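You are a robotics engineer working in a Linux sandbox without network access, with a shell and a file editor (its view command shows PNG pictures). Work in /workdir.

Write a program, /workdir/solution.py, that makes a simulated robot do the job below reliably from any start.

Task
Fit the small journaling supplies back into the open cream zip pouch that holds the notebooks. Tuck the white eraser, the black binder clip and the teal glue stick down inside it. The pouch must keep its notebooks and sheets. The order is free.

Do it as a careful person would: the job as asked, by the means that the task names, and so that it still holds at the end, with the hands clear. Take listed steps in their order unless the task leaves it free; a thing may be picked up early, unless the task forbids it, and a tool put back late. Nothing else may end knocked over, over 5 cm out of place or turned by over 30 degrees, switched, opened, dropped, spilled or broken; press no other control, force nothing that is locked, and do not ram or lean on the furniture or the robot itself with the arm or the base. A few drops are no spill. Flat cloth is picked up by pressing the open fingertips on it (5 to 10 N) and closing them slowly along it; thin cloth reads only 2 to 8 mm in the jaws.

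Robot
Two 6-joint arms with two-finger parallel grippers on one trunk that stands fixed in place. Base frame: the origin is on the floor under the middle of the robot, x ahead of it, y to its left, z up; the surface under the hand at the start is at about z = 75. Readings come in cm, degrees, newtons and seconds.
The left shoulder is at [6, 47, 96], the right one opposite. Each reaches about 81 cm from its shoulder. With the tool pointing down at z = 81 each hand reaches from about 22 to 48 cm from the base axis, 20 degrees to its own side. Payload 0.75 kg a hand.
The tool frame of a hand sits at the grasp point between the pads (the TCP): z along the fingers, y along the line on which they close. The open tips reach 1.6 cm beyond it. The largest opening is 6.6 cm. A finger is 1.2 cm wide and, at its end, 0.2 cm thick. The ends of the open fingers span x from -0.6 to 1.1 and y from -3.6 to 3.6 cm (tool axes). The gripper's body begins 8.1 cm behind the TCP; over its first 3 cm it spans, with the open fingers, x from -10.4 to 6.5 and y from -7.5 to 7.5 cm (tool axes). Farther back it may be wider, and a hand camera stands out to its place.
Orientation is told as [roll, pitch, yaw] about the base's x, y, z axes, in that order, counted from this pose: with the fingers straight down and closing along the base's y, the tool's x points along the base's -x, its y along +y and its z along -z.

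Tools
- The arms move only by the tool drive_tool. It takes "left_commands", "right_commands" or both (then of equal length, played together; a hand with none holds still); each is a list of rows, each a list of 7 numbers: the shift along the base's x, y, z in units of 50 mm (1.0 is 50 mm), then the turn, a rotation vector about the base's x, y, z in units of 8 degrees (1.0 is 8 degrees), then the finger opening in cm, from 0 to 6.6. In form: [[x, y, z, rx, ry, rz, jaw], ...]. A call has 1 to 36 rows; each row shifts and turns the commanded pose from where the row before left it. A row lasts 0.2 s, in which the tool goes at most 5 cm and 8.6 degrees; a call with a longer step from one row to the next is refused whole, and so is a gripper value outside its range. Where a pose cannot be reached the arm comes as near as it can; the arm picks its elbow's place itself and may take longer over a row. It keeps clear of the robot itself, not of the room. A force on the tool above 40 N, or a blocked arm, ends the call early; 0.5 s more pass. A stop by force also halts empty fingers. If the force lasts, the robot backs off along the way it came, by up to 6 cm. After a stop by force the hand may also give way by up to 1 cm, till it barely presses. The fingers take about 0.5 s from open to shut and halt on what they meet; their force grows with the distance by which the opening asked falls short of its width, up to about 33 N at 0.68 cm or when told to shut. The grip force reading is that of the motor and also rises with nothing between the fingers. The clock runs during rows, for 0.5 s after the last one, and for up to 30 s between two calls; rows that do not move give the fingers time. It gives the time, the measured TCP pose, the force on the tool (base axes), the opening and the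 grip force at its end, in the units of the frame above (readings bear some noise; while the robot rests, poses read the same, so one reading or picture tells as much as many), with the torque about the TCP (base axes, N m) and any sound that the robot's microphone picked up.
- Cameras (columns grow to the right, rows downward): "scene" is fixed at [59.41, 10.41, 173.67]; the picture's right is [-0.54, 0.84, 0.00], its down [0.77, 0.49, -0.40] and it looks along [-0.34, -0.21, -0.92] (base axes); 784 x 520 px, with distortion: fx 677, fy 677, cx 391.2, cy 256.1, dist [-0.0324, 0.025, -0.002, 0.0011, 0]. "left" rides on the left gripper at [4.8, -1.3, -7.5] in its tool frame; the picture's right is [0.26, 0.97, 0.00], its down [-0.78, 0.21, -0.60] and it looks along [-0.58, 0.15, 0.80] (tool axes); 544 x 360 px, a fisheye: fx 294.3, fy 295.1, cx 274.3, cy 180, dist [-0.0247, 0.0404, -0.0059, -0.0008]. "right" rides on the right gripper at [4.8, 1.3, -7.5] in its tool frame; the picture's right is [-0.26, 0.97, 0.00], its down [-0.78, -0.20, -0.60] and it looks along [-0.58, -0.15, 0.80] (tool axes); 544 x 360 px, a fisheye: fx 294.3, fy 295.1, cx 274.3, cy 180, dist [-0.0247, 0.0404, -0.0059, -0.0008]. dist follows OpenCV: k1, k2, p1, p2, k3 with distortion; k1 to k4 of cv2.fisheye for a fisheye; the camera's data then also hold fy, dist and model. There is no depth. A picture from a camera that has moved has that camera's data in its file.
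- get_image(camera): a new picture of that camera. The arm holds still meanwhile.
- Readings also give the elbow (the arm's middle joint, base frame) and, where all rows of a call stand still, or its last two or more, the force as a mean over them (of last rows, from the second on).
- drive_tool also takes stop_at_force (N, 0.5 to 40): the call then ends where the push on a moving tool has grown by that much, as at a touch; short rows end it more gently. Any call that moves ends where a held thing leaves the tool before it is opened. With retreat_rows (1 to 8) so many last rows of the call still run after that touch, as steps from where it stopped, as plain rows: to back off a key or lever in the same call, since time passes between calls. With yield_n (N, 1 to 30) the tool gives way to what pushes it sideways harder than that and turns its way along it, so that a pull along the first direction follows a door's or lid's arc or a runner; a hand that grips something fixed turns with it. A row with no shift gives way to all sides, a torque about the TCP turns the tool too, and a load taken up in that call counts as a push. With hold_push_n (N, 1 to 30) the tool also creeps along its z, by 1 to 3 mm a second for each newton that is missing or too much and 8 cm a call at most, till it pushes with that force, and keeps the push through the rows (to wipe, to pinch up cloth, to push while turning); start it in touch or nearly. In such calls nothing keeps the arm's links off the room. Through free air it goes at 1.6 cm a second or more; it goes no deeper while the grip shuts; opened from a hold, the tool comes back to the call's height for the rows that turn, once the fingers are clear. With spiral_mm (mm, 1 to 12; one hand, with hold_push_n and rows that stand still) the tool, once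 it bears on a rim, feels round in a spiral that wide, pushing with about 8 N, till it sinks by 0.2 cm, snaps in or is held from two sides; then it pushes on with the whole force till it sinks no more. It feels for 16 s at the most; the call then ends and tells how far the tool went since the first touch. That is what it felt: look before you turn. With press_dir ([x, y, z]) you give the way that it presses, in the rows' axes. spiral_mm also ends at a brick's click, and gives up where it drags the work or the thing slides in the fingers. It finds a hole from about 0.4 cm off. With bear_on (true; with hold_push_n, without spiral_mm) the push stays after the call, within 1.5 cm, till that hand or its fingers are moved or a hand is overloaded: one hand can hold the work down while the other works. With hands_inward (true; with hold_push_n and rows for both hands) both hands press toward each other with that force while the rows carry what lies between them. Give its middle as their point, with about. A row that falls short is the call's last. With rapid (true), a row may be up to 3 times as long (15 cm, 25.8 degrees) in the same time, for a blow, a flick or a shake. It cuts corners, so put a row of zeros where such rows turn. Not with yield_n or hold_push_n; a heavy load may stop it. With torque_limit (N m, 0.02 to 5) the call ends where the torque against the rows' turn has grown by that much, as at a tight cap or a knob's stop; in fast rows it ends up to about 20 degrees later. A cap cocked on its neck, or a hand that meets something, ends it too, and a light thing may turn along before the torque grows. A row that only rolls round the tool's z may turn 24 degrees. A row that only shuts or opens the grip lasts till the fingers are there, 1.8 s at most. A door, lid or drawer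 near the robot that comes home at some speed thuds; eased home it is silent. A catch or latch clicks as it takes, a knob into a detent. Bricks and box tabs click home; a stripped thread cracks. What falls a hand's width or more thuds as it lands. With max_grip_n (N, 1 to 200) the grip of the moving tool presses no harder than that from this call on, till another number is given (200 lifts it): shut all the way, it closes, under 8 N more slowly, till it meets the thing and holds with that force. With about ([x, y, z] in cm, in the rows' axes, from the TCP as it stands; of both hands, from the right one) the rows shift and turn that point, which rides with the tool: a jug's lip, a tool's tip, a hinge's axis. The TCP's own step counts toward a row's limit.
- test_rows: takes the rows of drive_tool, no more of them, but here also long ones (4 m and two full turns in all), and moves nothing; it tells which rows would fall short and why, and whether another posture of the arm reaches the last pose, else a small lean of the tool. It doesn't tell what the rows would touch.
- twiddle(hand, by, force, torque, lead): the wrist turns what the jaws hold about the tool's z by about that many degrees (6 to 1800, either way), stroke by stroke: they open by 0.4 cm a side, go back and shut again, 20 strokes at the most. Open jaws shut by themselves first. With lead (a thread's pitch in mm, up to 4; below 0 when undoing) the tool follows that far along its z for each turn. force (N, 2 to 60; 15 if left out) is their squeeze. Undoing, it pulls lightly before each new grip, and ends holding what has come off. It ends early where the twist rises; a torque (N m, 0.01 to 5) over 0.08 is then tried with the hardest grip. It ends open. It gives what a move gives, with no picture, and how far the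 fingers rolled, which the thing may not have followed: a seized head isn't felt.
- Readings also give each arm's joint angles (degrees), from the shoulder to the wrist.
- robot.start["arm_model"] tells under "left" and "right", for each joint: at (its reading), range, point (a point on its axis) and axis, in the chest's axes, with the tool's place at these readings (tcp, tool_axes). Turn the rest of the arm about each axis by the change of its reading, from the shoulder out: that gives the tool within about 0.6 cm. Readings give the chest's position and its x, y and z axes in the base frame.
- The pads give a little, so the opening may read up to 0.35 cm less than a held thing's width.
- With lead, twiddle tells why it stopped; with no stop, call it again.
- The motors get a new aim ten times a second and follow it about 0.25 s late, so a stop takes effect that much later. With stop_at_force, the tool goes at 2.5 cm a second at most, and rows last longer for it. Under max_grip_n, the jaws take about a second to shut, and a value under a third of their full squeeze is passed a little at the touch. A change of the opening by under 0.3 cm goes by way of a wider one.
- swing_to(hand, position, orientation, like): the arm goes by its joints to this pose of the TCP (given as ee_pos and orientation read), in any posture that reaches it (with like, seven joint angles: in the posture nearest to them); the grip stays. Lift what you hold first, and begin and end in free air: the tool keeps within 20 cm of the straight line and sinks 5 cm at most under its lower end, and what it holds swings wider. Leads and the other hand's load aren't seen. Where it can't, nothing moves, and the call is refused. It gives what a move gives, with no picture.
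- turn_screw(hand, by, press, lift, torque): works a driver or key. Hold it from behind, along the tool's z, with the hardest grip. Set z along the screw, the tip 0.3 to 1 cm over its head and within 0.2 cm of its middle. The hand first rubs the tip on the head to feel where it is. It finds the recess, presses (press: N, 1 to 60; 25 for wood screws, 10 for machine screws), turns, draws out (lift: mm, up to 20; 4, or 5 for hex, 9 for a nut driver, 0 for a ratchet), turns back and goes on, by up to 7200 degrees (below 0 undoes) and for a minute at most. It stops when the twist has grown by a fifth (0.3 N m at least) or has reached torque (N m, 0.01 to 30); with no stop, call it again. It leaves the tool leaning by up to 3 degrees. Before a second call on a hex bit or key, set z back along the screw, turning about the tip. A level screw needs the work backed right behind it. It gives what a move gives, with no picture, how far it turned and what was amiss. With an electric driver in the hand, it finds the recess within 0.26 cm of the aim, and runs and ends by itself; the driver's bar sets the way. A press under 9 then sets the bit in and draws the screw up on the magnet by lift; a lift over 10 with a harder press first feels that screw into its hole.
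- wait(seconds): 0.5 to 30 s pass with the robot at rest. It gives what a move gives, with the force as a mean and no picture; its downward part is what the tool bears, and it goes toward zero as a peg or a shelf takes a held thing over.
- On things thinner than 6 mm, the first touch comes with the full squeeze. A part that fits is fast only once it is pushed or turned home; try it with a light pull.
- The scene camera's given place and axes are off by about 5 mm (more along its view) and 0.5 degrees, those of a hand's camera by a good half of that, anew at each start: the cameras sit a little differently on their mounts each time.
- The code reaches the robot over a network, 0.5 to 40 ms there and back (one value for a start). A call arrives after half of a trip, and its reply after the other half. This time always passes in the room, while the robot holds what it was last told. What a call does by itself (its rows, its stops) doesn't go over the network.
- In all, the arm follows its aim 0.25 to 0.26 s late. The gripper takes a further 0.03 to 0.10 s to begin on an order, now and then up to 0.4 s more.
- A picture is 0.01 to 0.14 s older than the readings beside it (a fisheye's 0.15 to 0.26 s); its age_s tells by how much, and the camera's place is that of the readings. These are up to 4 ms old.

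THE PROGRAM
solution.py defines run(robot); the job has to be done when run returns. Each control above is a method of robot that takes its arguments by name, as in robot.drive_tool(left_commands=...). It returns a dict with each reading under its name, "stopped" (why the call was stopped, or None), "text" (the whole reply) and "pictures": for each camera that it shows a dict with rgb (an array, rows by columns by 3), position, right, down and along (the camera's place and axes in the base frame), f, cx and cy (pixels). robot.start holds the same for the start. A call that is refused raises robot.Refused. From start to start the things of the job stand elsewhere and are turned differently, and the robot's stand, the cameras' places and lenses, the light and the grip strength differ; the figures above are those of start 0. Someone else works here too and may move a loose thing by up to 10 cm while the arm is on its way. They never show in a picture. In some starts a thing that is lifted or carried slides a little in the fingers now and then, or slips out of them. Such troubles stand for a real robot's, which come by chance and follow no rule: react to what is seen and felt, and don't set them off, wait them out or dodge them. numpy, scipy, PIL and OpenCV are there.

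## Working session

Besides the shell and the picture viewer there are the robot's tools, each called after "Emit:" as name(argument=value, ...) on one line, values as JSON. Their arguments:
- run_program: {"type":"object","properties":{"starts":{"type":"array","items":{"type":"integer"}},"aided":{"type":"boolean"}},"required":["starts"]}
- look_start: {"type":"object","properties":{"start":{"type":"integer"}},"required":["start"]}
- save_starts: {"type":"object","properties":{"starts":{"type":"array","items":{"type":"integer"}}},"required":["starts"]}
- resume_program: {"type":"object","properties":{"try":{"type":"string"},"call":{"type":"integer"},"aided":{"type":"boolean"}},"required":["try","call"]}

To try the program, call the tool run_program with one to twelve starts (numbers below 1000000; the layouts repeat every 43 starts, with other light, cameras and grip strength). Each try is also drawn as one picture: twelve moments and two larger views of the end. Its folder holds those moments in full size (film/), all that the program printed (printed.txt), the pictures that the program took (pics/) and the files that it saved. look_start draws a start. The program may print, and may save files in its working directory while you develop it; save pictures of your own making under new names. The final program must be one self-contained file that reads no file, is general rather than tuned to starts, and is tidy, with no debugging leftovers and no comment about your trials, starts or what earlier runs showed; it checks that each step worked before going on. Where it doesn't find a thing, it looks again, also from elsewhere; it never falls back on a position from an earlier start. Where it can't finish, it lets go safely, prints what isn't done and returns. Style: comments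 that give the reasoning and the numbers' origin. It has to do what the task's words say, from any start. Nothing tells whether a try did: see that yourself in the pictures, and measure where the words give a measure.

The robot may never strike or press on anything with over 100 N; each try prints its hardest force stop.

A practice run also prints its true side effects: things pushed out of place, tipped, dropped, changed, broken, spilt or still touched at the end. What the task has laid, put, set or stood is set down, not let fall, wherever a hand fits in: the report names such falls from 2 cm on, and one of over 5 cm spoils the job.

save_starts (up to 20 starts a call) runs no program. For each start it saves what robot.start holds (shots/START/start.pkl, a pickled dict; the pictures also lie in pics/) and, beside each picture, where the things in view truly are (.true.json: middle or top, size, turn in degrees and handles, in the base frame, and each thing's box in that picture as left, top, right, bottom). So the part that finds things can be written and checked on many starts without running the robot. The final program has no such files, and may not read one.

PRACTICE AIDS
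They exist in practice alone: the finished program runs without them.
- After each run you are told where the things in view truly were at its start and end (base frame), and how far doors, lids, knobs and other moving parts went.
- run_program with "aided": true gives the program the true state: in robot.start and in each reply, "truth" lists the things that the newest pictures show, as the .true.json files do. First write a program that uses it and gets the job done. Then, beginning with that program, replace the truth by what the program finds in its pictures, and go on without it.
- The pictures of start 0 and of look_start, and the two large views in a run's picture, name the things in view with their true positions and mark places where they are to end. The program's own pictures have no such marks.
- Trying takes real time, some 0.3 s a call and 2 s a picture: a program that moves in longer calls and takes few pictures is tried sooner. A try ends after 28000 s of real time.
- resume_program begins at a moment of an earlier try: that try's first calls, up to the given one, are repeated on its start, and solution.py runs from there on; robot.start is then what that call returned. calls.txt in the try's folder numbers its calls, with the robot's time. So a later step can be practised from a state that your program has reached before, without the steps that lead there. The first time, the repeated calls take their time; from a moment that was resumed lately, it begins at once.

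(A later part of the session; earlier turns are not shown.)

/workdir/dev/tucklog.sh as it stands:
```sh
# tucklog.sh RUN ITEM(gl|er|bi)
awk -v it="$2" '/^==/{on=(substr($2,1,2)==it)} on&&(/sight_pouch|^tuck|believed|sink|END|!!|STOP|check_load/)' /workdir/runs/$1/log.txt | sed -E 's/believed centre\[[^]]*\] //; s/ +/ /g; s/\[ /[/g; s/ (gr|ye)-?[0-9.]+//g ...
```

```bash
cd /workdir && grep -vE "find_pouch|sharpened|believed|sight_pouch" runs/025_start29/log.txt | cut -c1-150 | sed -n '1,125p'
```

```text
== glue stick t=0
  003_scene cand gl 0.57/0.72@[31 21]* true [30.6, 19.3, 79.8] 56.0
  006_left cand gl 0.67/0.86@[31 20]* true [30.6, 19.3, 79.8] 56.0
  006_left cand er  
  006_left cand bi  
  located [30.5 21.  79.8] 0
take left hd60 tilt50 open6.6 cost0.0 comfort35 q[ 67.  33. 102. -38.  82. -35.]
  009_left take gl q0.75 r0.87 v1.00 d[-0.6 -0.8  0.9] w[-3.  1.  1.]
  011_left take gl q0.78 r0.80 v1.00 d[-0.  -0.1 -0. ] w[ 0. -0.  0.]
  013_left take gl q0.79 r0.81 v1.00 d[ 0.  -0.1 -0. ] w[-1.  0. -0.]
  taken gap 2.07 foot[-6.6 -0.   5.7] tilt50
  024_left check_load foot[-6.7 -0.1  5.7] tilt50 lean-1
tuck left q[ 40.  64.  17.  14.  45. 163.] tilt50 foot[-6.7 -0.1  5.7]
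  true pouch [67.1 -5.5  0. ] -8
STOP 26 stopped in row 4 (left hand): the force on the tool passed its limit at 40 N (the readings are from after the stop); the commanded pose is now
STOP 29 stopped in row 1 (left hand): the force on the tool passed its limit at 40 N (the readings are from after the stop); the commanded pose is now
   sink False
!! glue stick: it meets something in the mouth
  038_left check_load foot[-6.7 -0.3  5.6] tilt51 lean-2
tuck left q[ 39.  67.  11.  14.  48. 164.] tilt51 foot[-6.7 -0.3  5.6]
STOP 42 stopped in row 1 (left hand): the force on the tool passed its limit at 40 N (the readings are from after the stop); the commanded pose is now
   sink False
!! glue stick: it meets something in the mouth
STOP 45 stopped in row 3 (left hand): the force on the tool passed its limit at 40 N (the readings are from after the stop); the commanded pose is now
!! glue stick: the arm was stopped on its way
  054_left check_load foot[-6.8 -0.2  5.6] tilt51 lean-1
tuck left q[ 39.  68.  11.  15.  47. 164.] tilt51 foot[-6.8 -0.2  5.6]
STOP 56 stopped in row 4 (left hand): the force on the tool passed its limit at 40 N (the readings are from after the stop); the commanded pose is now
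   sink True
   sink False
   hop
   sink True
   sink True
   gone True 1.15
  END gl[-8.3 -0.1 80.5] t1 [75.6, 85.4] | er[-33.1 -10.4  75.6] t0 [75.0, 76.2] | bi[-38.  -22.2  75.8] t0 [75.0, 76.7] [66.9, -5.4, 80.6]
== eraser t=121.3
  111_scene cand er 0.64/0.62@[ 33 -10]* true [32.9, -11.4, 75.6] -108.0
  114_right cand er 0.65/0.75@[ 31 -11]* true [32.9, -11.4, 75.6] -108.0
  114_right cand bi  
  located [32.9 -9.7 75.6] 68
  plan_move False 15.0 s
!! eraser: no hand can get at it
== eraser t=128.9
  116_scene cand er 0.64/0.61@[ 33 -10]* true [32.9, -11.4, 75.6] -108.0
  119_right cand er 0.54/0.70@[ 31 -11]* true [32.9, -11.4, 75.6] -108.0
  119_right cand bi  
  located [33.  -9.7 75.6] 67
  plan_move False 15.7 s
!! eraser: no hand can get at it
== binder clip t=154.0
  121_scene cand bi 0.41/0.77@[ 27 -21]* true [26.5, -22.4, 75.8] -142.0
  124_right cand bi 0.30/0.49@[ 25 -22]* true [26.5, -22.4, 75.8] -142.0
  124_right cand er 0.62/0.82@[ 32 -12]* 
  located [ 26.7 -20.8  75.8] -60
  plan_move True 3.2 s
take right hd120 tilt15 open6.6 cost1.8 comfort33 q[ 46.  22. 127.  29.  31. -99.]
  127_right take bi q0.32 r0.06 v0.90 d[ 0.9 -1.2  0.4] w[-1. -0.  3.]
  129_right take bi q0.03 r-0.10 v1.00 d[ 0.1 -0.1 -0. ] w[-1. -0. -0.]
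!! binder clip: it is no longer where it was
== binder clip t=192.7
  132_scene cand bi 0.40/0.80@[ 32 -29]* true [31.3, -31.1, 75.8] -142.0
  135_right cand bi 0.33/0.63@[ 30 -31]* true [31.3, -31.1, 75.8] -142.0
  135_right cand er  
  located [ 31.6 -29.5  75.8] -57
take right hd-57 tilt32 open6.6 cost3.0 comfort32 q[ 57.  27. 123. -39.  51. 144.]
  138_right take bi q0.59 r0.90 v1.00 d[ 2.4 -3.9 -0.7] w[-4.  6. -2.]
!! binder clip: it is no longer where it was
== binder clip t=209.5
  141_scene cand bi 0.40/0.80@[ 32 -29]* true [31.3, -31.1, 75.8] -142.0
  144_right cand bi 0.34/0.71@[ 30 -30]* true [31.3, -31.1, 75.8] -142.0
  144_right cand er  
  located [ 31.5 -29.5  75.8] -60
take right hd-60 tilt38 open6.6 cost0.0 comfort20 q[ 59.  31. 120. -40.  57. 149.]
  147_right take bi q0.58 r0.82 v1.00 d[ 2.6 -3.9 -0.8] w[-3.  7.  2.]
!! binder clip: it is no longer where it was
== binder clip t=228.7
  150_scene cand bi 0.41/0.79@[ 32 -29]* true [31.3, -31.1, 75.8] -142.0
  153_right cand bi 0.33/0.73@[ 30 -29]* true [31.3, -31.1, 75.8] -142.0
  153_right cand er 0.60/0.88@[33 -7]* 
  located [ 31.6 -29.5  75.8] -59
  plan_move True 3.1 s
take right hd121 tilt15 open6.6 cost1.8 comfort33 q[  28.   20.  130.   28.   34. -116.]
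  156_right take bi q0.42 r0.36 v0.92 d[ 0.6 -1.   0.5] w[1. 1. 1.]
  158_right take bi q0.37 r0.13 v0.96 d[ 0.5 -0.  -0.2] w[-1.  1.  0.]
  160_right take bi q0.34 r0.50 v1.00 d[0.2 0.2 0.1] w[ 0.  1. -0.]
   sink False
  taken gap 3.1 foot[ 4.7 -0.  -0.2] tilt-105
set_down [ 34. -22.  77.]
   sink False
== binder clip t=273.3
  183_scene cand bi 0.43/0.78@[ 35 -22]* true [34.9, -23.8, 75.8] -143.0
  186_right cand bi 0.40/0.76@[ 34 -23]* true [34.9, -23.8, 75.8] -143.0
  186_right cand er 0.68/0.87@[33 -9]* 
  located [ 35.1 -22.3  75.8] -58
take right hd-58 tilt38 open6.6 cost0.0 comfort35 q[ 60.  39. 101. -37.  66. 141.]
  189_right take bi q0.60 r0.80 v1.00 d[ 2.5 -3.8 -1. ] w[-3.  8. -1.]
!! binder clip: it is no longer where it was
== binder clip t=292.7
  192_scene cand bi 0.42/0.78@[ 35 -22]* true [34.9, -23.8, 75.8] -143.0
  195_right cand bi 0.36/0.77@[ 34 -23]* true [34.9, -23.8, 75.8] -143.0
  195_right cand er 0.66/0.86@[33 -9]* 
  located [ 35.1 -22.3  75.8] -57
take right hd-57 tilt38 open6.6 cost0.0 comfort22 q[ 60.  39. 101. -37.  65. 141.]
  198_right take bi q0.58 r0.82 v1.00 d[ 2.4 -3.8 -0.9] w[-2.  7. -2.]
!! binder clip: it is no longer where it was
== eraser t=313.2
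  201_scene cand er 0.64/0.62@[ 33 -10]* true [32.9, -11.4, 75.6] -108.0
  204_right cand er 0.53/0.70@[ 31 -11]* true [32.9, -11.4, 75.6] -108.0
  204_right cand bi 0.37/0.66@[ 30 -20] 
  located [32.9 -9.7 75.6] -113
  plan_move False 12.8 s
!! eraser: no hand can get at it
== eraser t=323.9
  206_scene cand er 0.64/0.62@[ 33 -10]* true [32.9, -11.4, 75.6] -108.0
  209_right cand er 0.58/0.71@[ 31 -11]* true [32.9, -11.4, 75.6] -108.0
  209_right cand bi 0.38/0.85@[ 30 -20] 
  located [32.9 -9.8 75.6] -112
  plan_move False 17.9 s
!! eraser: no hand can get at it
== binder clip t=346.8
  211_scene cand bi 0.42/0.77@[ 35 -22]* true [34.9, -23.8, 75.8] -143.0
  214_right cand bi 0.35/0.68@[ 33 -23]* true [34.9, -23.8, 75.8] -143.0
  214_right cand er  
  located [ 35.1 -22.3  75.8] -58
  plan_move True 3.5 s
```

```bash
cd /workdir && sh dev/tucklog.sh 025_start23 gl | grep -v sight_p; sh dev/tucklog.sh 025_start23 er| grep -v sight_p;  sh dev/tucklog.sh 025_start24 bi| grep -v sight_p; sh dev/tucklog.sh 025_start29 bi| grep -vE "sight_p|no longer"
```

```text
 035_left check_load foot[-7. -0. 5.5] tilt52 lean1
 044_left check_load foot[-5.8 0.3 6.8] tilt41 lean3
tuck left q[40. 60. 19. 22. 54. 150.] tilt41 foot[-5.8 0.3 6.8]
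 foot[-3.2 -0.6 88.3] | gl[-4.3 0.7 93.6] t1 [88.8, 98.5] kr-2.7
 foot[-6.3 0.2 88.4] | gl[-7.4 1.2 93.8] t1 [89.0, 98.7] kr-2.7
FREE> foot[-6.4 0. 87.2] | gl[-7.5 1.1 92.7] t1 [87.8, 97.5] kr-2.7
 foot[-8.1 0.3 86.4] | gl[-9.4 1.3 91.9] t1 [87.0, 96.7] kr-2.7
FREE> foot[-8.5 0.3 84.8] | gl[-9.6 1.2 90.3] t1 [85.4, 95.1] kr-2.7
FREE> foot[-7.6 0.4 79.3] | gl[-9. 1.3 84.8] t1 [79.9, 89.6] kr-2.7
 END gl[-13.4 8.1 76.3] t90 [74.9, 77.6] | er[-23.5 23.3 75.6] t0 [75.0, 76.2] | bi[-31.5 -7.7 75.8] t0 [75.0, 76.7] [62.1, -5.6, 80.8]
!! glue stick: its cap does not show in the pouch
 117_left check_load foot[-5.4 1.3 7.9] tilt38 lean9
 125_left check_load foot[-6.6 -0.2 6.3] tilt50 lean0
tuck left q[43. 59. 15. 7. 62. 156.] tilt50 foot[-6.6 -0.2 6.3]
 foot[-4.9 3.2 89.3] | gl[-5.5 1.8 93.9] t14 [88.8, 99.0] kr-2.7
 foot[-6.7 0.5 88. ] | gl[-7.3 -0.8 92.6] t13 [87.5, 97.7] kr-2.7
FREE> foot[-6.6 0.3 86.9] | gl[-7.2 -1.1 91.6] t14 [86.5, 96.7] kr-3.0
 foot[-8.3 0.2 86.6] | gl[-8.7 -1.5 91.2] t14 [86.1, 96.3] kr-2.7
FREE> foot[-8.6 0.3 84.6] | gl[-8.9 -1.4 89.3] t14 [84.1, 94.4] kr-2.8
FREE> foot[-7.5 0.4 79.3] | gl[-8.1 -1.4 84. ] t14 [78.9, 89.1] kr-2.9
 END gl[-7.9 -0.1 81.1] t2 [76.2, 86.0] | er[-23.5 23.3 75.6] t0 [75.0, 76.2] | bi[-31.5 -7.7 75.8] t0 [75.0, 76.7] [62.5, -5.7, 80.7]
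FREE>hit>hit>STOP 225 stopped in row 4 (right hand): the held thing left the tool; the commanded pose is now the measured one
!! eraser: it slipped out of the fingers
 271_right check_load foot[-3.7 -0.4 4.5] tilt56 lean-1
tuck right q[28. 42. 66. 62. 42. 97.] tilt56 foot[-3.7 -0.4 4.5]
 foot[-4.8 1.1 89.2] | er[-4. 0.6 91.9] t90 [88.8, 95.0] kr-2.8
 foot[2.2 -0.2 88.1] | er[3. -0.6 90.8] t91 [87.6, 93.9] kr-2.8
hit> foot[2. -0.6 86.4] | er[2.9 -0.9 89. ] t89 [85.9, 92.2] kr-2.9
 foot[2. -0.7 86.8] | er[2.9 -0.9 89.4] t89 [86.3, 92.6] kr-2.9
 foot[2.1 -3.5 86.5] | er[3.1 -3.9 89.1] t90 [86.0, 92.3] kr-3.7
FREE> foot[1.8 -3.8 85.1] | er[2.8 -4.2 87.7] t90 [84.6, 90.9] kr-4.0
FREE> foot[2.5 -3.7 82.3] | er[3.4 -4.1 84.9] t91 [81.8, 88.1] kr-4.3
 END gl[-7.8 -0.5 81.1] t6 [76.1, 86.1] | er[4.9 -3.1 79.5] t90 [76.3, 82.8] | bi[-31.5 -7.7 75.8] t0 [75.0, 76.7] [62.5, -5.9, 80.7]
 195_right check_load foot[-3.4 0. 5.1] tilt51 lean0
tuck right q[30. 45. 58. 45. 46. 113.] tilt51 foot[-3.4 0. 5.1]
 foot[-3.3 1.1 87. ] | bi[-4. 0.2 90.9] t82 [88.1, 93.7] kr-3.5
 foot[-1.1 -1.4 88.2] | bi[-1.6 -2.2 92.1] t81 [89.4, 94.9] kr-3.5
FREE> foot[-1.5 -1.7 84.1] | bi[-1.8 -2.5 88.1] t79 [85.3, 90.9] kr-3.5
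!! binder clip: the notebooks are not where they seemed
 235_right check_load foot[-3.5 0.1 5.1] tilt51 lean-1
tuck right q[27. 46. 54. 48. 55. 107.] tilt51 foot[-3.5 0.1 5.1]
 foot[-4. 0.2 88.2] | bi[-4.3 -0.8 91.8] t82 [89.0, 94.5] kr-3.5
 foot[-1.3 -1.1 88.4] | bi[-1.4 -2. 91.9] t83 [89.2, 94.7] kr-3.5
hit> foot[-1.7 -1.5 84.5] | bi[-1.7 -2.3 88.1] t81 [85.3, 90.9] kr-3.5
 foot[-1.9 -1.8 84.6] | bi[-1.9 -2.6 88.3] t80 [85.4, 91.1] kr-3.5
 foot[-1.3 -2.9 85. ] | bi[-1.6 -3.8 88.6] t83 [85.9, 91.4] kr-3.7
FREE> foot[-1.7 -3.2 83.7] | bi[-1.9 -4.1 87.3] t83 [84.6, 90.1] kr-3.7
FREE> foot[-1.1 -3.2 80.8] | bi[-1.4 -4.1 84.5] t83 [81.7, 87.2] kr-4.8
hit> foot[-0.7 -3.1 82.1] | bi[-1.4 -4.1 84.5] t57 [81.8, 87.2] kr-4.1
hit> foot[-1. -3.4 81.2] | bi[-0.9 -4.4 83.8] t55 [81.0, 86.5] kr-4.5
 END gl[-8.3 -0.3 80.9] t10 [75.9, 86.0] | er[2.5 -3.3 78.6] t99 [75.4, 81.8] | bi[-0.8 -4.4 84. ] t53 [81.3, 86.7] [61.9, -6.0, 80.5]
!! All three are in the pouch.
 279_right check_load foot[-2.6 -0. 3.1] tilt52 lean1
tuck right q[27. 54. 43. 48. 45. 118.] tilt52 foot[-2.6 -0. 3.1]
 foot[-4.1 1.4 90.4] | bi[-4.3 2.1 95.5] t85 [92.5, 98.4] kr-2.6
 foot[-1.1 -1.2 88.2] | bi[-1.3 -0.4 93.2] t85 [90.3, 96.1] kr-2.6
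hit> foot[-1.7 -1.6 84.7] | bi[-1.4 -0.7 89.6] t83 [86.8, 92.4] kr-2.7
 foot[-1.6 -1.8 84.8] | bi[-1.4 -0.9 89.8] t82 [87.0, 92.7] kr-2.7
 foot[-1.3 -3. 85.1] | bi[-1.5 -2.2 90. ] t84 [87.1, 92.8] kr-2.7
hit> foot[-1.5 -3.2 84.9] | bi[-1.5 -2.4 89.8] t84 [87.0, 92.6] kr-2.5
 foot[-1.4 -3.3 85.1] | bi[-1.5 -2.5 90. ] t84 [87.1, 92.8] kr-2.8
 foot[-1. -3.5 85.7] | bi[-1.2 -2.7 90.7] t84 [87.8, 93.5] kr-2.7
FREE> foot[-1.1 -3.7 84.3] | bi[-1.2 -2.9 89.2] t84 [86.3, 92.0] kr-2.2
FREE> foot[-0.9 -3.7 82.9] | bi[-1. -2.9 87.8] t84 [85.0, 90.7] kr-1.8
 END gl[-8.2 -0.2 80.6] t3 [75.7, 85.6] | er[-33.1 -10.4 75.6] t0 [75.0, 76.2] | bi[0.5 -15. 75.2] t166 [73.7, 76.7] [67.0, -5.5, 80.5]
!! binder clip: it went down outside the pouch
hit>STOP 390 stopped in row 2 (right hand): the held thing left the tool; the commanded pose is now the measured one
!! binder clip: it slipped out of the fingers
!! binder clip: no hand can get at it
!! Not in the pouch: eraser, binder clip.
```

```bash
cd /workdir && wc -l parts/* && cat parts/50_job.py
```

```text
  101 parts/10_geometry.py
  248 parts/15_vision.py
   79 parts/17_things.py
  210 parts/20_arm.py
  538 parts/50_job.py
 1176 total


# ---------------------------------------------------------------- grasps

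class Trouble(Exception):
    """A step did not work; the job tidies up and tries again."""


class Impasse(Trouble):
    """Trouble that another try is unlikely to cure."""


def standing(pose):
    return abs(pose.axes[2, 0]) > 0.7


class Grasp:
    """A way to take a thing: the tool's pose, the opening, and how awkward it is."""

    def __init__(self, pose, opening, cost, back):
        self.pose, self.opening, self.cost = pose, opening, cost
        self.back = back    # from the grasp to where the approach begins


def grasps(supply, pose, for_pouch):
    """The grasps of a thing at this pose.

    The gaps in the pouch are slits, so each thing has to go in end first, hanging below the
    fingers. One that lies is taken at its near end with the hand tilted by about 40 degrees;
    rolled over and tilted by 50, the hand then holds it upright and its camera looks down.
    Grasps that are not for the pouch only serve to move a thing to a better place."""
    length = supply.size[0]
    if standing(pose):
        for heading, (tilt, cost) in product(range(0, 360, 10), ((50, 0), (58, 3)) if for_pouch else ((50, 0), (20, 2), (0, 2))):
            # 1 cm below the top the pads lie on the cap's straight side, and stay above the rim later.
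            tcp = pose.origin + (length / 2 - 1.0) * UP + 0.05 * level(heading)
            yield Grasp(Pose(tcp, hand_axes(heading, tilt, tilt > 45)), OPEN, cost, 6 * UP)
        return
    width = supply.extent(pose.axes, level(pose.heading + 90))
    if for_pouch:    # the glue stick by its cap, past the rounded end; the clip by its spine, so the thin handles lead
        end = length / 2 - (1.2 if supply is GLUE else 0.6)
        holds = [(0, -end)] + [(180, end)] * (supply is ERASER)
        tilts, leans = ((38, 0), (32, 3)), [0]
    else:
        holds = list(product((0, 180), [-1.8] if supply is CLIP else [0, -1.8, 1.8]))
        tilts, leans = ((15, 0), (0, 1), (30, 1), (-15, 3)), (0, -12, 12)
    for (flip, along), (tilt, cost), skew, lean, spare in product(holds, tilts, (0, -14, 14), leans, (3.8, 2.0)):
        heading, opening = pose.heading + flip + skew, min(OPEN, width + spare)
        axes = turn(level(heading) * lean) @ hand_axes(heading, tilt)
        tcp = pose.place([along, 0, 0]) - axes @ [0.35, 0, 1.0]    # the middle of the pads' last 1.2 cm
        tips = grid_points([-0.2, 1.0], [-opening / 2, opening / 2], [1.6]) @ axes.T
        yield Grasp(Pose(at_height(tcp, TABLE + 0.1 - tips[:, 2].min()), axes), opening,
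                    cost + abs(skew) / 2 + abs(lean) + 3 * (3.8 - spare) + abs(along) * (not for_pouch),
                    5 * UP - level(heading) * max(tilt, 0) / 12)    # so that the camera keeps the thing in view


class Load:
    """A thing in the jaws; its pose is in tool axes."""

    def __init__(self, supply, pose):
        self.supply, self.pose = supply, pose
        self.corners = pose.place(supply.corners)
        self.down = pose.axes[:, 0] * np.sign(pose.axes[:, 0] @ pose.origin)
        self.foot = pose.origin + self.down * supply.size[0] / 2
        # How the hand has to tilt, and to lean sideways, for the thing to hang upright.
        self.tilt, self.lean = bearing([self.down[2], -self.down[0]]), np.degrees(np.arcsin(self.down[1]))


# ---------------------------------------------------------------- the job

POUCH_QUALITY = 0.3    # the least that its rim gets in a clear view
# Where to look from above when the scene camera gives no lead: each look takes in 25 by 30 cm.
SURVEY = [np.array([x, y, TABLE + 1]) for x, y in product((30, 48), (0, -22, 22, -40, 40))]

# Where the foot of each thing enters the mouth, and where it then goes down, in the pouch's frame.
# The notebooks fill the middle. The glue stick fits the gap between their near ends (x = -7.2)
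# and the beak; on the way it passes over a tab that stands 0.6 cm proud. The flat things fit
# between the notebooks (y = -2.3) and the loose sheets along the right wall, which give way
# when the foot pushes them from inside. A foot higher than -0.3 would pass over the rim.
ROUTES = {GLUE: np.array([(-6.3, 0.2, -0.55), (-8.25, 0.2, -1.15)]),
          ERASER: np.array([(2.2, -0.3, -1.2), (2.2, -3.3, -1.6)]),
          CLIP: np.array([(-1.2, -1.2, -1.65), (-1.2, -3.4, -1.65)])}
HOP = 0.45    # the flat things enter this far above a notebook, the yellow and the grey one
HOVER = np.array([-4.5, 0.2, 1.3])    # with the foot here, a third of the rim shows past the fingers
# Once in its gap, the glue stick goes back against the books: the wall under the beak slopes
# inward, and a foot that runs along it drags the canvas down.
SNUG = 0.6


class Job:
    def __init__(self, robot):
        self.robot = robot
        self.arms = [Arm(robot, "left"), Arm(robot, "right")]
        self.pouch, self.pouch_missing = None, False
        self.left_out = list(ROUTES)
        self.on_table = {}    # supply: the pose at which it was last seen
        self.failed_grasps = []
        self.scene = None
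        self.random = np.random.default_rng(0)

    # ------------------------------------------------------------ finding

    def look_at_scene(self):
        for arm in self.arms:
            if not arm.load:
                arm.park()
        self.scene = Picture(self.robot.get_image(camera="scene")["pictures"]["scene"])

    def look_down(self, spot):
        """A picture of this spot from as close as a hand can safely get.

        It looks aslant by some 25 degrees, since the lamp is mirrored in what lies right below,
        and each time from another side, in case something was in the way."""
        choices = []
        free = [arm for arm in self.arms if not arm.load]
        for arm, swivel, (tilt, camera_up) in product(free, range(-90, 91, 30), ((0, False), (50, True))):
            axes = hand_axes(bearing(spot - arm.shoulder) + swivel, tilt, camera_up)
            pose = Pose(UP * (CLEAR_HEIGHT - arm.lowest(Pose(np.zeros(3), axes))), axes)
            camera = pose @ arm.mount
            ray = camera.axes @ [0, -0.25, 1]    # the fingers hide the picture's lower half
            ray *= (spot[2] - camera.origin[2]) / ray[2]
            pose = pose.shifted(spot - camera.origin - ray)
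            if arm.ease(pose) > 0 and pose.origin[0] > 15:
                effort = np.abs(arm.inverse(pose) - arm.q).max() / 60 + abs(swivel) / 60 - min(arm.ease(pose), 15) / 5
                choices.append((effort + self.random.uniform(0, 2), arm, pose))
        if choices:
            _, arm, pose = min(choices, key=lambda choice: choice[0])
            arm.jaw = OPEN
            self.travel(arm, pose)
            return arm.look()

    def find_pouch(self):
        pictures = chain([self.scene], (self.look_down(at_height(spot + 10 * AHEAD, RIM)) for spot in SURVEY[5:]))
        for picture in filter(None, pictures):
            found = search(picture, POUCH_SHAPE, POUCH_REST, 2, 3000)
            if self.pouch:    # once its mouth is bent, it may match as well the wrong way round
                found = [seen for seen in found if abs(wrap(seen.pose.heading - self.pouch.heading)) < 110]
                found.append(refit(picture, POUCH_SHAPE, self.pouch, 0.5, 0.1, 0.1, 2))
            seen = max(found, key=lambda seen: seen.quality)
            self.pouch_missing = seen.quality < POUCH_QUALITY
            if not self.pouch_missing:
                self.pouch = Pose.upright(at_height(seen.pose.origin, RIM), seen.pose.heading)
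                return
        raise Impasse("the pouch is not to be seen")

    def candidates(self, picture, supply):
        """Sightings of a supply, the best first, set level on the table. Not in or on the pouch."""
        found = []
        for rank, rest in enumerate(supply.rests):
            for seen in search(picture, supply.shape, rest, 5 - 3 * rank):
                ray = seen.pose.origin - picture.camera.origin
                spot = picture.camera.origin + ray * (rest.origin[2] - picture.camera.origin[2]) / ray[2]
                seen.pose = Pose.upright(at_height(spot, 0), 0 if standing(rest) else seen.pose.heading) @ rest
                seen.quality -= 0.08 * rank * (supply is ERASER)    # flat or on edge, it looks much the same
                sight = np.linspace(spot, spot + ray * (BOOKS - spot[2]) / ray[2], 8)
                if (min(block.distance(spot) for block in [PLATFORM, *pouch_blocks(self.pouch)]) > 0.5
                        and pouch_blocks(self.pouch)[0].distance(sight) > -0.3
                        and min(np.linalg.norm(spot - arm.shoulder) for arm in self.arms) < 76):
                    found.append(seen)
        return sorted(filter(supply.likely, found), key=lambda seen: -seen.quality - seen.relief / 2)

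    def glare(self):
        """Where the lamp's reflection blinds the scene camera."""
        ground = grid_points(np.arange(20, 60), np.arange(-35, 35), [TABLE]).reshape(40, 70, 3)
        brightness = cv2.blur(sample(self.scene.rgb, self.scene.pixels(ground)).min(-1), (7, 7))
        return ground.reshape(-1, 3)[brightness.argmax()]

    def locate(self, supply):
        """Leads come from the scene camera; only a hand's close look is believed."""
        self.look_at_scene()
        self.find_pouch()
        from_scene = self.candidates(self.scene, supply)
        sure = [seen.pose for seen in from_scene[:1] if supply.certain(seen)]
        leads = ([pose.origin for pose in sure]
                 + [pose.origin for other, pose in self.on_table.items() if other is supply]
                 + [self.glare()] + [seen.pose.origin for seen in from_scene[:3]] + SURVEY)
        visited = []
        while leads and len(visited) < 18:
            spot = leads.pop(0)
            if sum(np.linalg.norm((spot - other)[:2]) < 5 for other in visited) > 1:
                continue
            visited.append(spot)
            picture = self.look_down(spot)
            for seen in self.candidates(picture, supply)[:1] if picture else []:
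                agrees = any(alike(pose, seen.pose, 4, 20) for pose in sure)
                if (agrees or supply.certain(seen)) and np.linalg.norm((seen.pose.origin - spot)[:2]) < 10:
                    self.on_table = {other: self.sharpened(other, near.pose) for other in self.left_out if other is not supply
                                     for near in self.candidates(picture, other)[:1] if other.certain(near)}
                    return self.sharpened(supply, seen.pose)
                leads.insert(0, seen.pose.origin)
        raise Impasse("it is not to be seen")

    def sharpened(self, supply, pose):
        """A hand's camera places a thing up to 3 cm off; the scene camera, if it shows it, half that."""
        seen = fit(self.scene, supply.shape, pose, np.diag([1.4, 1.4, 0.1]), [3 * UP])
        return Pose(at_height(seen.pose.origin, pose.origin[2]), pose.axes) if supply.certain(seen) else pose

    # ------------------------------------------------------------ planning

    def clearance(self, points):
        things = [Block(pose, -supply.size / 2, supply.size / 2) for supply, pose in self.on_table.items()]
        return min(block.distance(points) for block in [PLATFORM, *pouch_blocks(self.pouch), *things])

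    def comfort(self, arm, grasp):
        """How much room the joints and the hand have all along the approach; None if too little."""
        start = grasp.pose.shifted(grasp.back)
        ease = min(arm.ease(grasp.pose), arm.ease(start), arm.ease(arm.raised(start)) + 6)
        if ease < 3:
            return None
        outline = np.vstack([HAND_BODY, finger_points(grasp.opening)])
        room = self.clearance(np.vstack([grasp.pose.shifted(shift).place(outline) for shift in (0, grasp.back / 2, grasp.back, 4 * UP)]))
        # From one side the window's glare may hide a thing that shows well from another.
        failures = sum(alike(failed, grasp.pose, 3, 25) for failed in self.failed_grasps)
        return min(ease, 15) + 8 * min(room, 2.5) - grasp.cost - 13 * failures if room > 0.6 else None

    def hanging_axes(self, arm, load):
        """Tool axes that hold the load upright over the pouch, or None where the arm cannot.

        The flat things have to face the wall. The round one may face any way, best aslant,
        where the fingers leave most of the mouth in view."""
        route = ROUTES[load.supply]
        best_heading, swivels = (55, range(-40, 45, 10)) if load.supply is GLUE else (88, (0, -8, 8, -16))
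        choices = []
        for swivel, steeper in product(swivels, (0, 5)):
            heading = self.pouch.heading - arm.side * (best_heading + swivel)
            axes = turn(level(heading) * load.lean) @ hand_axes(heading, np.clip(load.tilt, 42, 60) + steeper, True)
            poses = [Pose(self.pouch.place(at_height(spot, rise)) - axes @ load.foot, axes)
                     for spot, rise in ((route[0], 3), (route[1], -6.5))]
            ease = min(map(arm.ease, [*poses, self.lookout(load, axes)]))
            if ease > 1:
                choices.append((min(ease, 12) - abs(swivel) / (10 if load.supply is GLUE else 3) - steeper, axes))
        return max(choices, key=lambda choice: choice[0])[1] if choices else None

    def lookout(self, load, axes):
        """Short of the pouch by so much that its whole mouth shows above the fingers."""
        short = level(bearing(axes[:, 2])) * (10 if load.supply is GLUE else 8)
        return Pose(self.pouch.place([-1.5, 0, CLEAR_HEIGHT - RIM]) - short - axes @ load.foot, axes)

    def plans(self, supply, pose, for_pouch, plain=False):
        """(comfort, arm, grasp), the best first."""
        found, reaches = [], {}
        for arm, grasp in product(self.arms, grasps(supply, pose, for_pouch)):
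            if plain and grasp.cost > 3:
                continue
            load = Load(supply, grasp.pose.inverse() @ pose)
            key = arm, round(load.tilt / 3)
            if for_pouch and key not in reaches:
                reaches[key] = self.hanging_axes(arm, load) is not None
            if reaches.get(key, True) and (comfort := self.comfort(arm, grasp)) is not None:
                found.append((comfort, arm, grasp))
        return sorted(found, key=lambda plan: -plan[0])

    def free_spots(self, near):
        """Bare table in front of the robot, where the scene picture shows no sharp edge; nearest first."""
        disc = grid_points(np.arange(-4.5, 5, 0.3), np.arange(-4.5, 5, 0.3), [0]).reshape(32, 32, 3)
        sharpness = np.linalg.norm(self.scene.layer(1.5)[1][..., :2], axis=-1)
        spots = [at_height(near, TABLE), *grid_points(range(27, 44, 4), range(-24, 25, 6), [TABLE])]
        costs = [np.linalg.norm((spot - near)[:2]) / 4 + 150 * (sample(sharpness, self.scene.pixels(spot + disc)) > 0.6).mean()
                 * (np.linalg.norm((spot - near)[:2]) > 3) for spot in spots]
        return [spots[index] for index in np.argsort(costs) if self.clearance(spots[index] + 0.5 * UP) > 6.5]

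    def plan_move(self, supply, pose):
        """A grasp, and a pose to set the thing down at from which it can be taken for the pouch."""
        moves = self.plans(supply, pose, False)
        moves = [plan for arm in self.arms for flip in (True, False)
                 for plan in [plan for plan in moves if plan[1] is arm and (plan[2].pose.axes[:, 1] @ pose.axes[:, 1] > 0) == flip][:2]]
        best = None
        for rank, spot in enumerate(self.free_spots(pose.origin)):
            for spin in range(0, 360, 360 if standing(pose) else 30):
                target = Pose(at_height(spot, pose.origin[2]), turn(UP * spin) @ pose.axes)
                for comfort, arm, grasp in moves:
                    there = target @ pose.inverse() @ grasp.pose
                    after = self.comfort(arm, Grasp(there, grasp.opening, 0, 4 * UP))
                    if after is not None and (plans := self.plans(supply, target, True, plain=True)):
                        # Better well in from the table's edge, which can lie as far out as x = 21.
                        merit = comfort + after + 2 * plans[0][0] - rank / 2 - max(0, 33 - spot[0])
                        if not best or merit > best[0]:
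                            best = merit, arm, grasp, there
            if best and rank > 8:
                break
        return best[1:] if best else None

    # ------------------------------------------------------------ handling

    def travel(self, arm, goal):
        for other in self.arms:
            if other is not arm:
                other.park()
        arrived = arm.swing(arm.inverse(arm.raised(goal))) and arm.line(goal, step=2)
        self.check_grip(arm)
        if not arrived:
            raise Trouble("the arm was stopped on its way")

    def check_grip(self, arm):
        if arm.load and arm.gap < 0.6:
            arm.load = None
            raise Trouble("it slipped out of the fingers")

    def take(self, supply, pose, arm, grasp):
        """Close in under the hand's camera, which errs just as the fingers do, and grip."""
        grip = pose.inverse() @ grasp.pose
        self.failed_grasps.append(grasp.pose)    # until the jaws hold it
        arm.jaw = grasp.opening
        self.travel(arm, grasp.pose.shifted(grasp.back))
        planned = pose.origin
        # Once it is found, little is asked: close up, the hand shades it; bare table gets under 0.1.
        for share, doubt, least in ((0.4, 1.5, 0.75 * supply.quality), (0, 0.5, 0.22), (0, 0.3, 0.22)):
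            seen = refit(arm.look(), supply.shape, pose, doubt, doubt, 1 + doubt, 1 + 4 * doubt, 6000)
            if seen.quality < least or np.linalg.norm(seen.pose.origin - planned) > 4:
                raise Trouble("it is no longer where it was")
            pose = seen.pose
            goal = (pose @ grip).shifted(share * grasp.back)
            if arm.miss(goal) > 0.3 and not arm.line(goal, step=1.0 if share else 0.4):
                raise Trouble("the fingers met something")
        if not standing(pose):    # the camera's mount may be 0.5 cm off, half the eraser's height
            arm.bob(-0.8, give=0.3)
        arm.set_jaws(0)
        held = arm.pose.inverse() @ pose
        # The jaws draw it to their middle and turn it square to the pads.
        square = np.argmax(np.abs(held.axes[1]))
        twist = np.cross(held.axes[:, square] * np.sign(held.axes[1, square]), LEFT) if supply is not GLUE else held.axes[1, 0] * np.cross(LEFT, held.axes[:, 0])
        held = Pose(held.origin * [1, 0, 1], turn(np.degrees(twist)) @ held.axes)
        width = supply.size[1 if supply is GLUE else square]
        if not width - 0.65 < arm.gap < width + 0.25:    # the pads give by up to 0.35 cm
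            raise Trouble("the grip is not sound")
        arm.load, arm.source = Load(supply, held), arm.pose
        self.failed_grasps.pop()
        arm.line(arm.pose.shifted(3 * UP), step=1)
        self.check_grip(arm)

    def let_go(self, arm):
        """Open just enough to free the thing, and draw back along the fingers."""
        arm.load = None
        arm.set_jaws(min(OPEN, arm.gap + 0.9))
        back = -arm.pose.axes[:, 2]
        arm.line(arm.pose.shifted(2 * back + UP), arm.pose.shifted(3 * back + 5 * UP), step=1)
        arm.jaw = OPEN

    def set_down(self, arm, goal):
        self.travel(arm, goal.shifted(2 * UP))
        arm.line(goal.shifted(-2 * UP), step=0.5, give=0.6)
        self.let_go(arm)

    def fetch(self, supply):
        """The arm that now holds the supply ready for the pouch, or None if it only moved it."""
        pose = self.locate(supply)
        direct = self.plans(supply, pose, True)
        move = None if direct and direct[0][0] > 12 else self.plan_move(supply, pose)
        if move:
            arm, grasp, there = move
            self.take(supply, pose, arm, grasp)
            self.set_down(arm, there)
            return None
        if not direct:
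            raise Impasse("no hand can get at it")
        _, arm, grasp = direct[0]
        self.take(supply, pose, arm, grasp)
        return arm

    def check_load(self, arm, picture):
        """It may have slid or turned in the jaws: see where it is now.

        It shows nearly end on, so a fit from one start may lose its far end behind the near one.
        Of the glossy clip too little shows to tell a turn; between the flat pads it hardly turns."""
        self.check_grip(arm)
        load, supply, axes, picture = arm.load, arm.load.supply, arm.pose.axes.T, picture.unmasked()
        swings = [(0, 0)] if supply is CLIP else product((0, -10, 10), (0, -8, 8) if supply is GLUE else [0])
        guesses = [Pose(np.zeros(3), turn(LEFT * tilt + np.cross(load.down, LEFT) * lean)) @ load.pose for tilt, lean in swings]
        doubts = axes * [[0.4], [0.2], [0.4]], axes * {GLUE: [[2], [3], [2]], ERASER: [[1], [3], [1]], CLIP: 1}[supply]
        seen = max((fit(picture, supply.held_shape, arm.pose @ guess, *doubts, 2000) for guess in guesses),
                   key=lambda seen: (seen.quality - 0.7 * supply.quality) * seen.length)
        if seen.quality > 0.75 * supply.quality:
            arm.load = Load(supply, arm.pose.inverse() @ seen.pose)

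    def better_view(self, arm, picture, pouch):
        """The hand's pose, a little shifted, from which the most of the rim shows."""
        room = cv2.distanceTransform(np.pad(np.uint8(picture.free[1:-1, 1:-1]), 1), cv2.DIST_L2, 3)
        shifts = grid_points(range(-6, 7), range(-6, 7), (0, 2))
        pixels = picture.pixels(pouch.place([*RIM_LEFT, *RIM_RIGHT]) - shifts[:, None])
        merits = np.minimum(sample(room, pixels) / 10, 1).mean(1) - 0.015 * np.linalg.norm(shifts, axis=1)
        poses = (arm.pose.shifted(shift) for shift in shifts[np.argsort(-merits)])
        return next((pose for pose in poses if arm.ease(pose) > 0), arm.pose)

    def reckon(self, arm, seen):
        """The pouch's pose in this arm's own reckoning, which is some degrees and centimetres off.

        The seen tilt, and most of the turn, is the wrist's error. It is undone about the load's
        foot, whose place in the pouch's frame the picture tells truly."""
        foot = arm.pose.place(arm.load.foot)
        heading = self.pouch.heading + 0.3 * wrap(seen.pose.heading - self.pouch.heading)
        return Pose.upright(foot - turn(UP * heading) @ seen.pose.local(foot), heading)

    def sight_pouch(self, arm):
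        """Bring the load over the mouth. Gives the tool's axes for the way in, and the pouch's pose."""
        for attempt in range(4):
            axes = self.hanging_axes(arm, arm.load)
            if axes is None:
                raise Impasse("the pouch is out of this arm's reach")
            self.travel(arm, self.lookout(arm.load, axes))
            picture = arm.look()
            seen = refit(picture, POUCH_SHAPE, self.pouch, 1.3, 0.8, 2.5, 2.5, 8000)
            if seen.in_view < 0.9:
                arm.line(self.better_view(arm, picture, seen.pose), step=2)
                seen = refit(arm.look(), POUCH_SHAPE, seen.pose, 0.6, 0.6, 2, 2, 8000)
            if seen.quality > POUCH_QUALITY and seen.in_view > 0.6:
                # The arm's error changes by a centimetre on the way there, so look once more.
                hover = Pose(self.reckon(arm, seen).place(HOVER) - axes @ arm.load.foot, axes)
                arm.line(hover.shifted(2 * UP), hover, step=1.5)
                picture = arm.look()
                assumed = arm.load.down
                self.check_load(arm, picture)
                if arm.load.down @ assumed < np.cos(np.radians(7)) and attempt == 0:
                    continue
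                seen = fit(picture, POUCH_SHAPE, seen.pose, 0.7 * np.eye(3), np.diag([1.5, 1.5, 2]), 8000)
                if seen.quality > POUCH_QUALITY:
                    return axes, self.reckon(arm, seen)
            self.look_at_scene()
            self.find_pouch()
        raise Trouble("the pouch does not show clearly")

    def tuck(self, arm):
        """Lead the load's foot into the mouth, across the tops of the books, and down beside them."""
        supply = arm.load.supply
        entry, spot = ROUTES[supply]
        onward = level(bearing(spot - entry))
        axes, pouch = self.sight_pouch(arm)

        def foot_at(place):
            return Pose(pouch.place(place) - axes @ arm.load.foot, axes)

        def foot():
            return pouch.local(arm.pose.place(arm.load.foot))

        arm.creep(foot_at(at_height(entry, 0.7)))
        if supply is GLUE:
            if not arm.line(foot_at(entry), step=0.3, give=0.6):
                raise Trouble("it meets something in the mouth")
        else:
            # The picture tells a flat thing's height only to 0.5 cm, so its foot feels for the books.
            # What the picture got wrong lies along the line of sight.
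            touched = not arm.bob(entry[2] - HOP - 1.8 - foot()[2], give=0.5)
            error = foot()[2] - (entry[2] - HOP)
            if not touched or abs(error) > 1.3:
                raise Trouble("the notebooks are not where they seemed")
            sight = axes @ (arm.load.foot - arm.mount.origin)
            pouch = pouch.shifted(sight * error / sight[2])
            arm.bob(HOP)
        for _ in range(5):
            self.check_grip(arm)
            arm.creep(foot_at(spot))
            if arm.bob(min(spot[2], -1.2) - 1.6 - foot()[2], give=0.5):
                break
            spot = at_height(spot + 0.4 * onward, min(foot()[2] + HOP, -0.8))
            arm.bob(HOP)
        else:
            arm.creep(foot_at(at_height(entry, -0.6)))
            raise Trouble("it finds no gap")
        if supply is GLUE:
            for attempt in range(3):
                back = spot - SNUG * (1 + attempt / 2) * onward
                arm.line(foot_at(at_height(back, -3.6)), step=0.7)
                arm.line(foot_at(at_height(back, 0.5 - 0.3 * attempt + (axes @ arm.load.foot)[2])), step=0.6, give=1.1)
                if self.sinks(arm):
                    break
                arm.set_jaws(0)
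        else:
            arm.line(foot_at(at_height(spot, -0.5 + (axes @ arm.load.foot)[2])), step=0.4, give=0.9)
            if not self.sinks(arm):
                self.poke(arm)
        self.let_go(arm)

    def sinks(self, arm):
        """Open the jaws, and feel whether the load has slid down out of them."""
        width = arm.gap
        arm.set_jaws(width + 0.9)
        arm.set_jaws(max(0, width - 0.9))
        return arm.gap < max(0.6, width - 0.5)

    def poke(self, arm):
        """Push a thing that the rim has caught on down, with the fingertips on its top."""
        arm.set_jaws(arm.gap + 0.9)
        arm.bob(3)
        arm.set_jaws(0.8)
        arm.bob(-3, give=0.8)

    def confirm(self, supply):
        """The glue stick's cap has to show in the beak. The flat things sink out of sight,
        so they count as in when they do not show on the table beside their way in."""
        self.look_at_scene()
        self.find_pouch()
        if supply is GLUE:
            beak = grid_points(np.arange(-9.5, -6.5, 0.2), np.arange(-1, 1.5, 0.2), [0])
            if (sample(self.scene.layer(0.8)[0], self.scene.pixels(self.pouch.place(beak))[None]) @ TEAL > 0.5).mean() < 0.03:
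                raise Trouble("its cap does not show in the pouch")
            return
        beside = at_height(self.pouch.place([ROUTES[supply][0, 0], -8, 0]), TABLE + 1)
        for picture in filter(None, [self.scene, self.look_down(beside)]):
            if any(supply.certain(seen) and np.linalg.norm(seen.pose.origin - beside) < 9 for seen in self.candidates(picture, supply)):
                raise Trouble("it went down outside the pouch")

    def recover(self):
        for arm in self.arms:
            if not arm.load and arm.jaw < OPEN:
                arm.set_jaws(min(OPEN, max(arm.jaw, arm.gap + 1.5)))
            arm.rise()

    def stow(self, supply):
        """Try up to six times; then put back whatever is still held."""
        hopeless = 0
        for _ in range(6):
            try:
                arm = next((arm for arm in self.arms if arm.load), None) or self.fetch(supply)
                if arm:
                    self.tuck(arm)
                    self.confirm(supply)
                    self.left_out.remove(supply)
                    return
            except (Trouble, self.robot.Refused) as trouble:
                print(f"{supply.name}: {trouble}")
                self.recover()
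                hopeless += isinstance(trouble, Impasse)
                if hopeless == 2:
                    break
        for arm in self.arms:
            if arm.load:
                self.set_down(arm, arm.source)


def run(robot):
    job = Job(robot)
    # The glue stick goes first: once the others have pushed the notebooks about, its gap squeezes it out.
    # What fails gets a second round, when the others are out of its way.
    for supply in [GLUE, ERASER, CLIP] * 2:
        if supply in job.left_out and not job.pouch_missing:
            job.stow(supply)
    job.look_at_scene()
    names = ", ".join(supply.name for supply in job.left_out)
    print(f"Not in the pouch: {names}." if names else "All three are in the pouch.")
```

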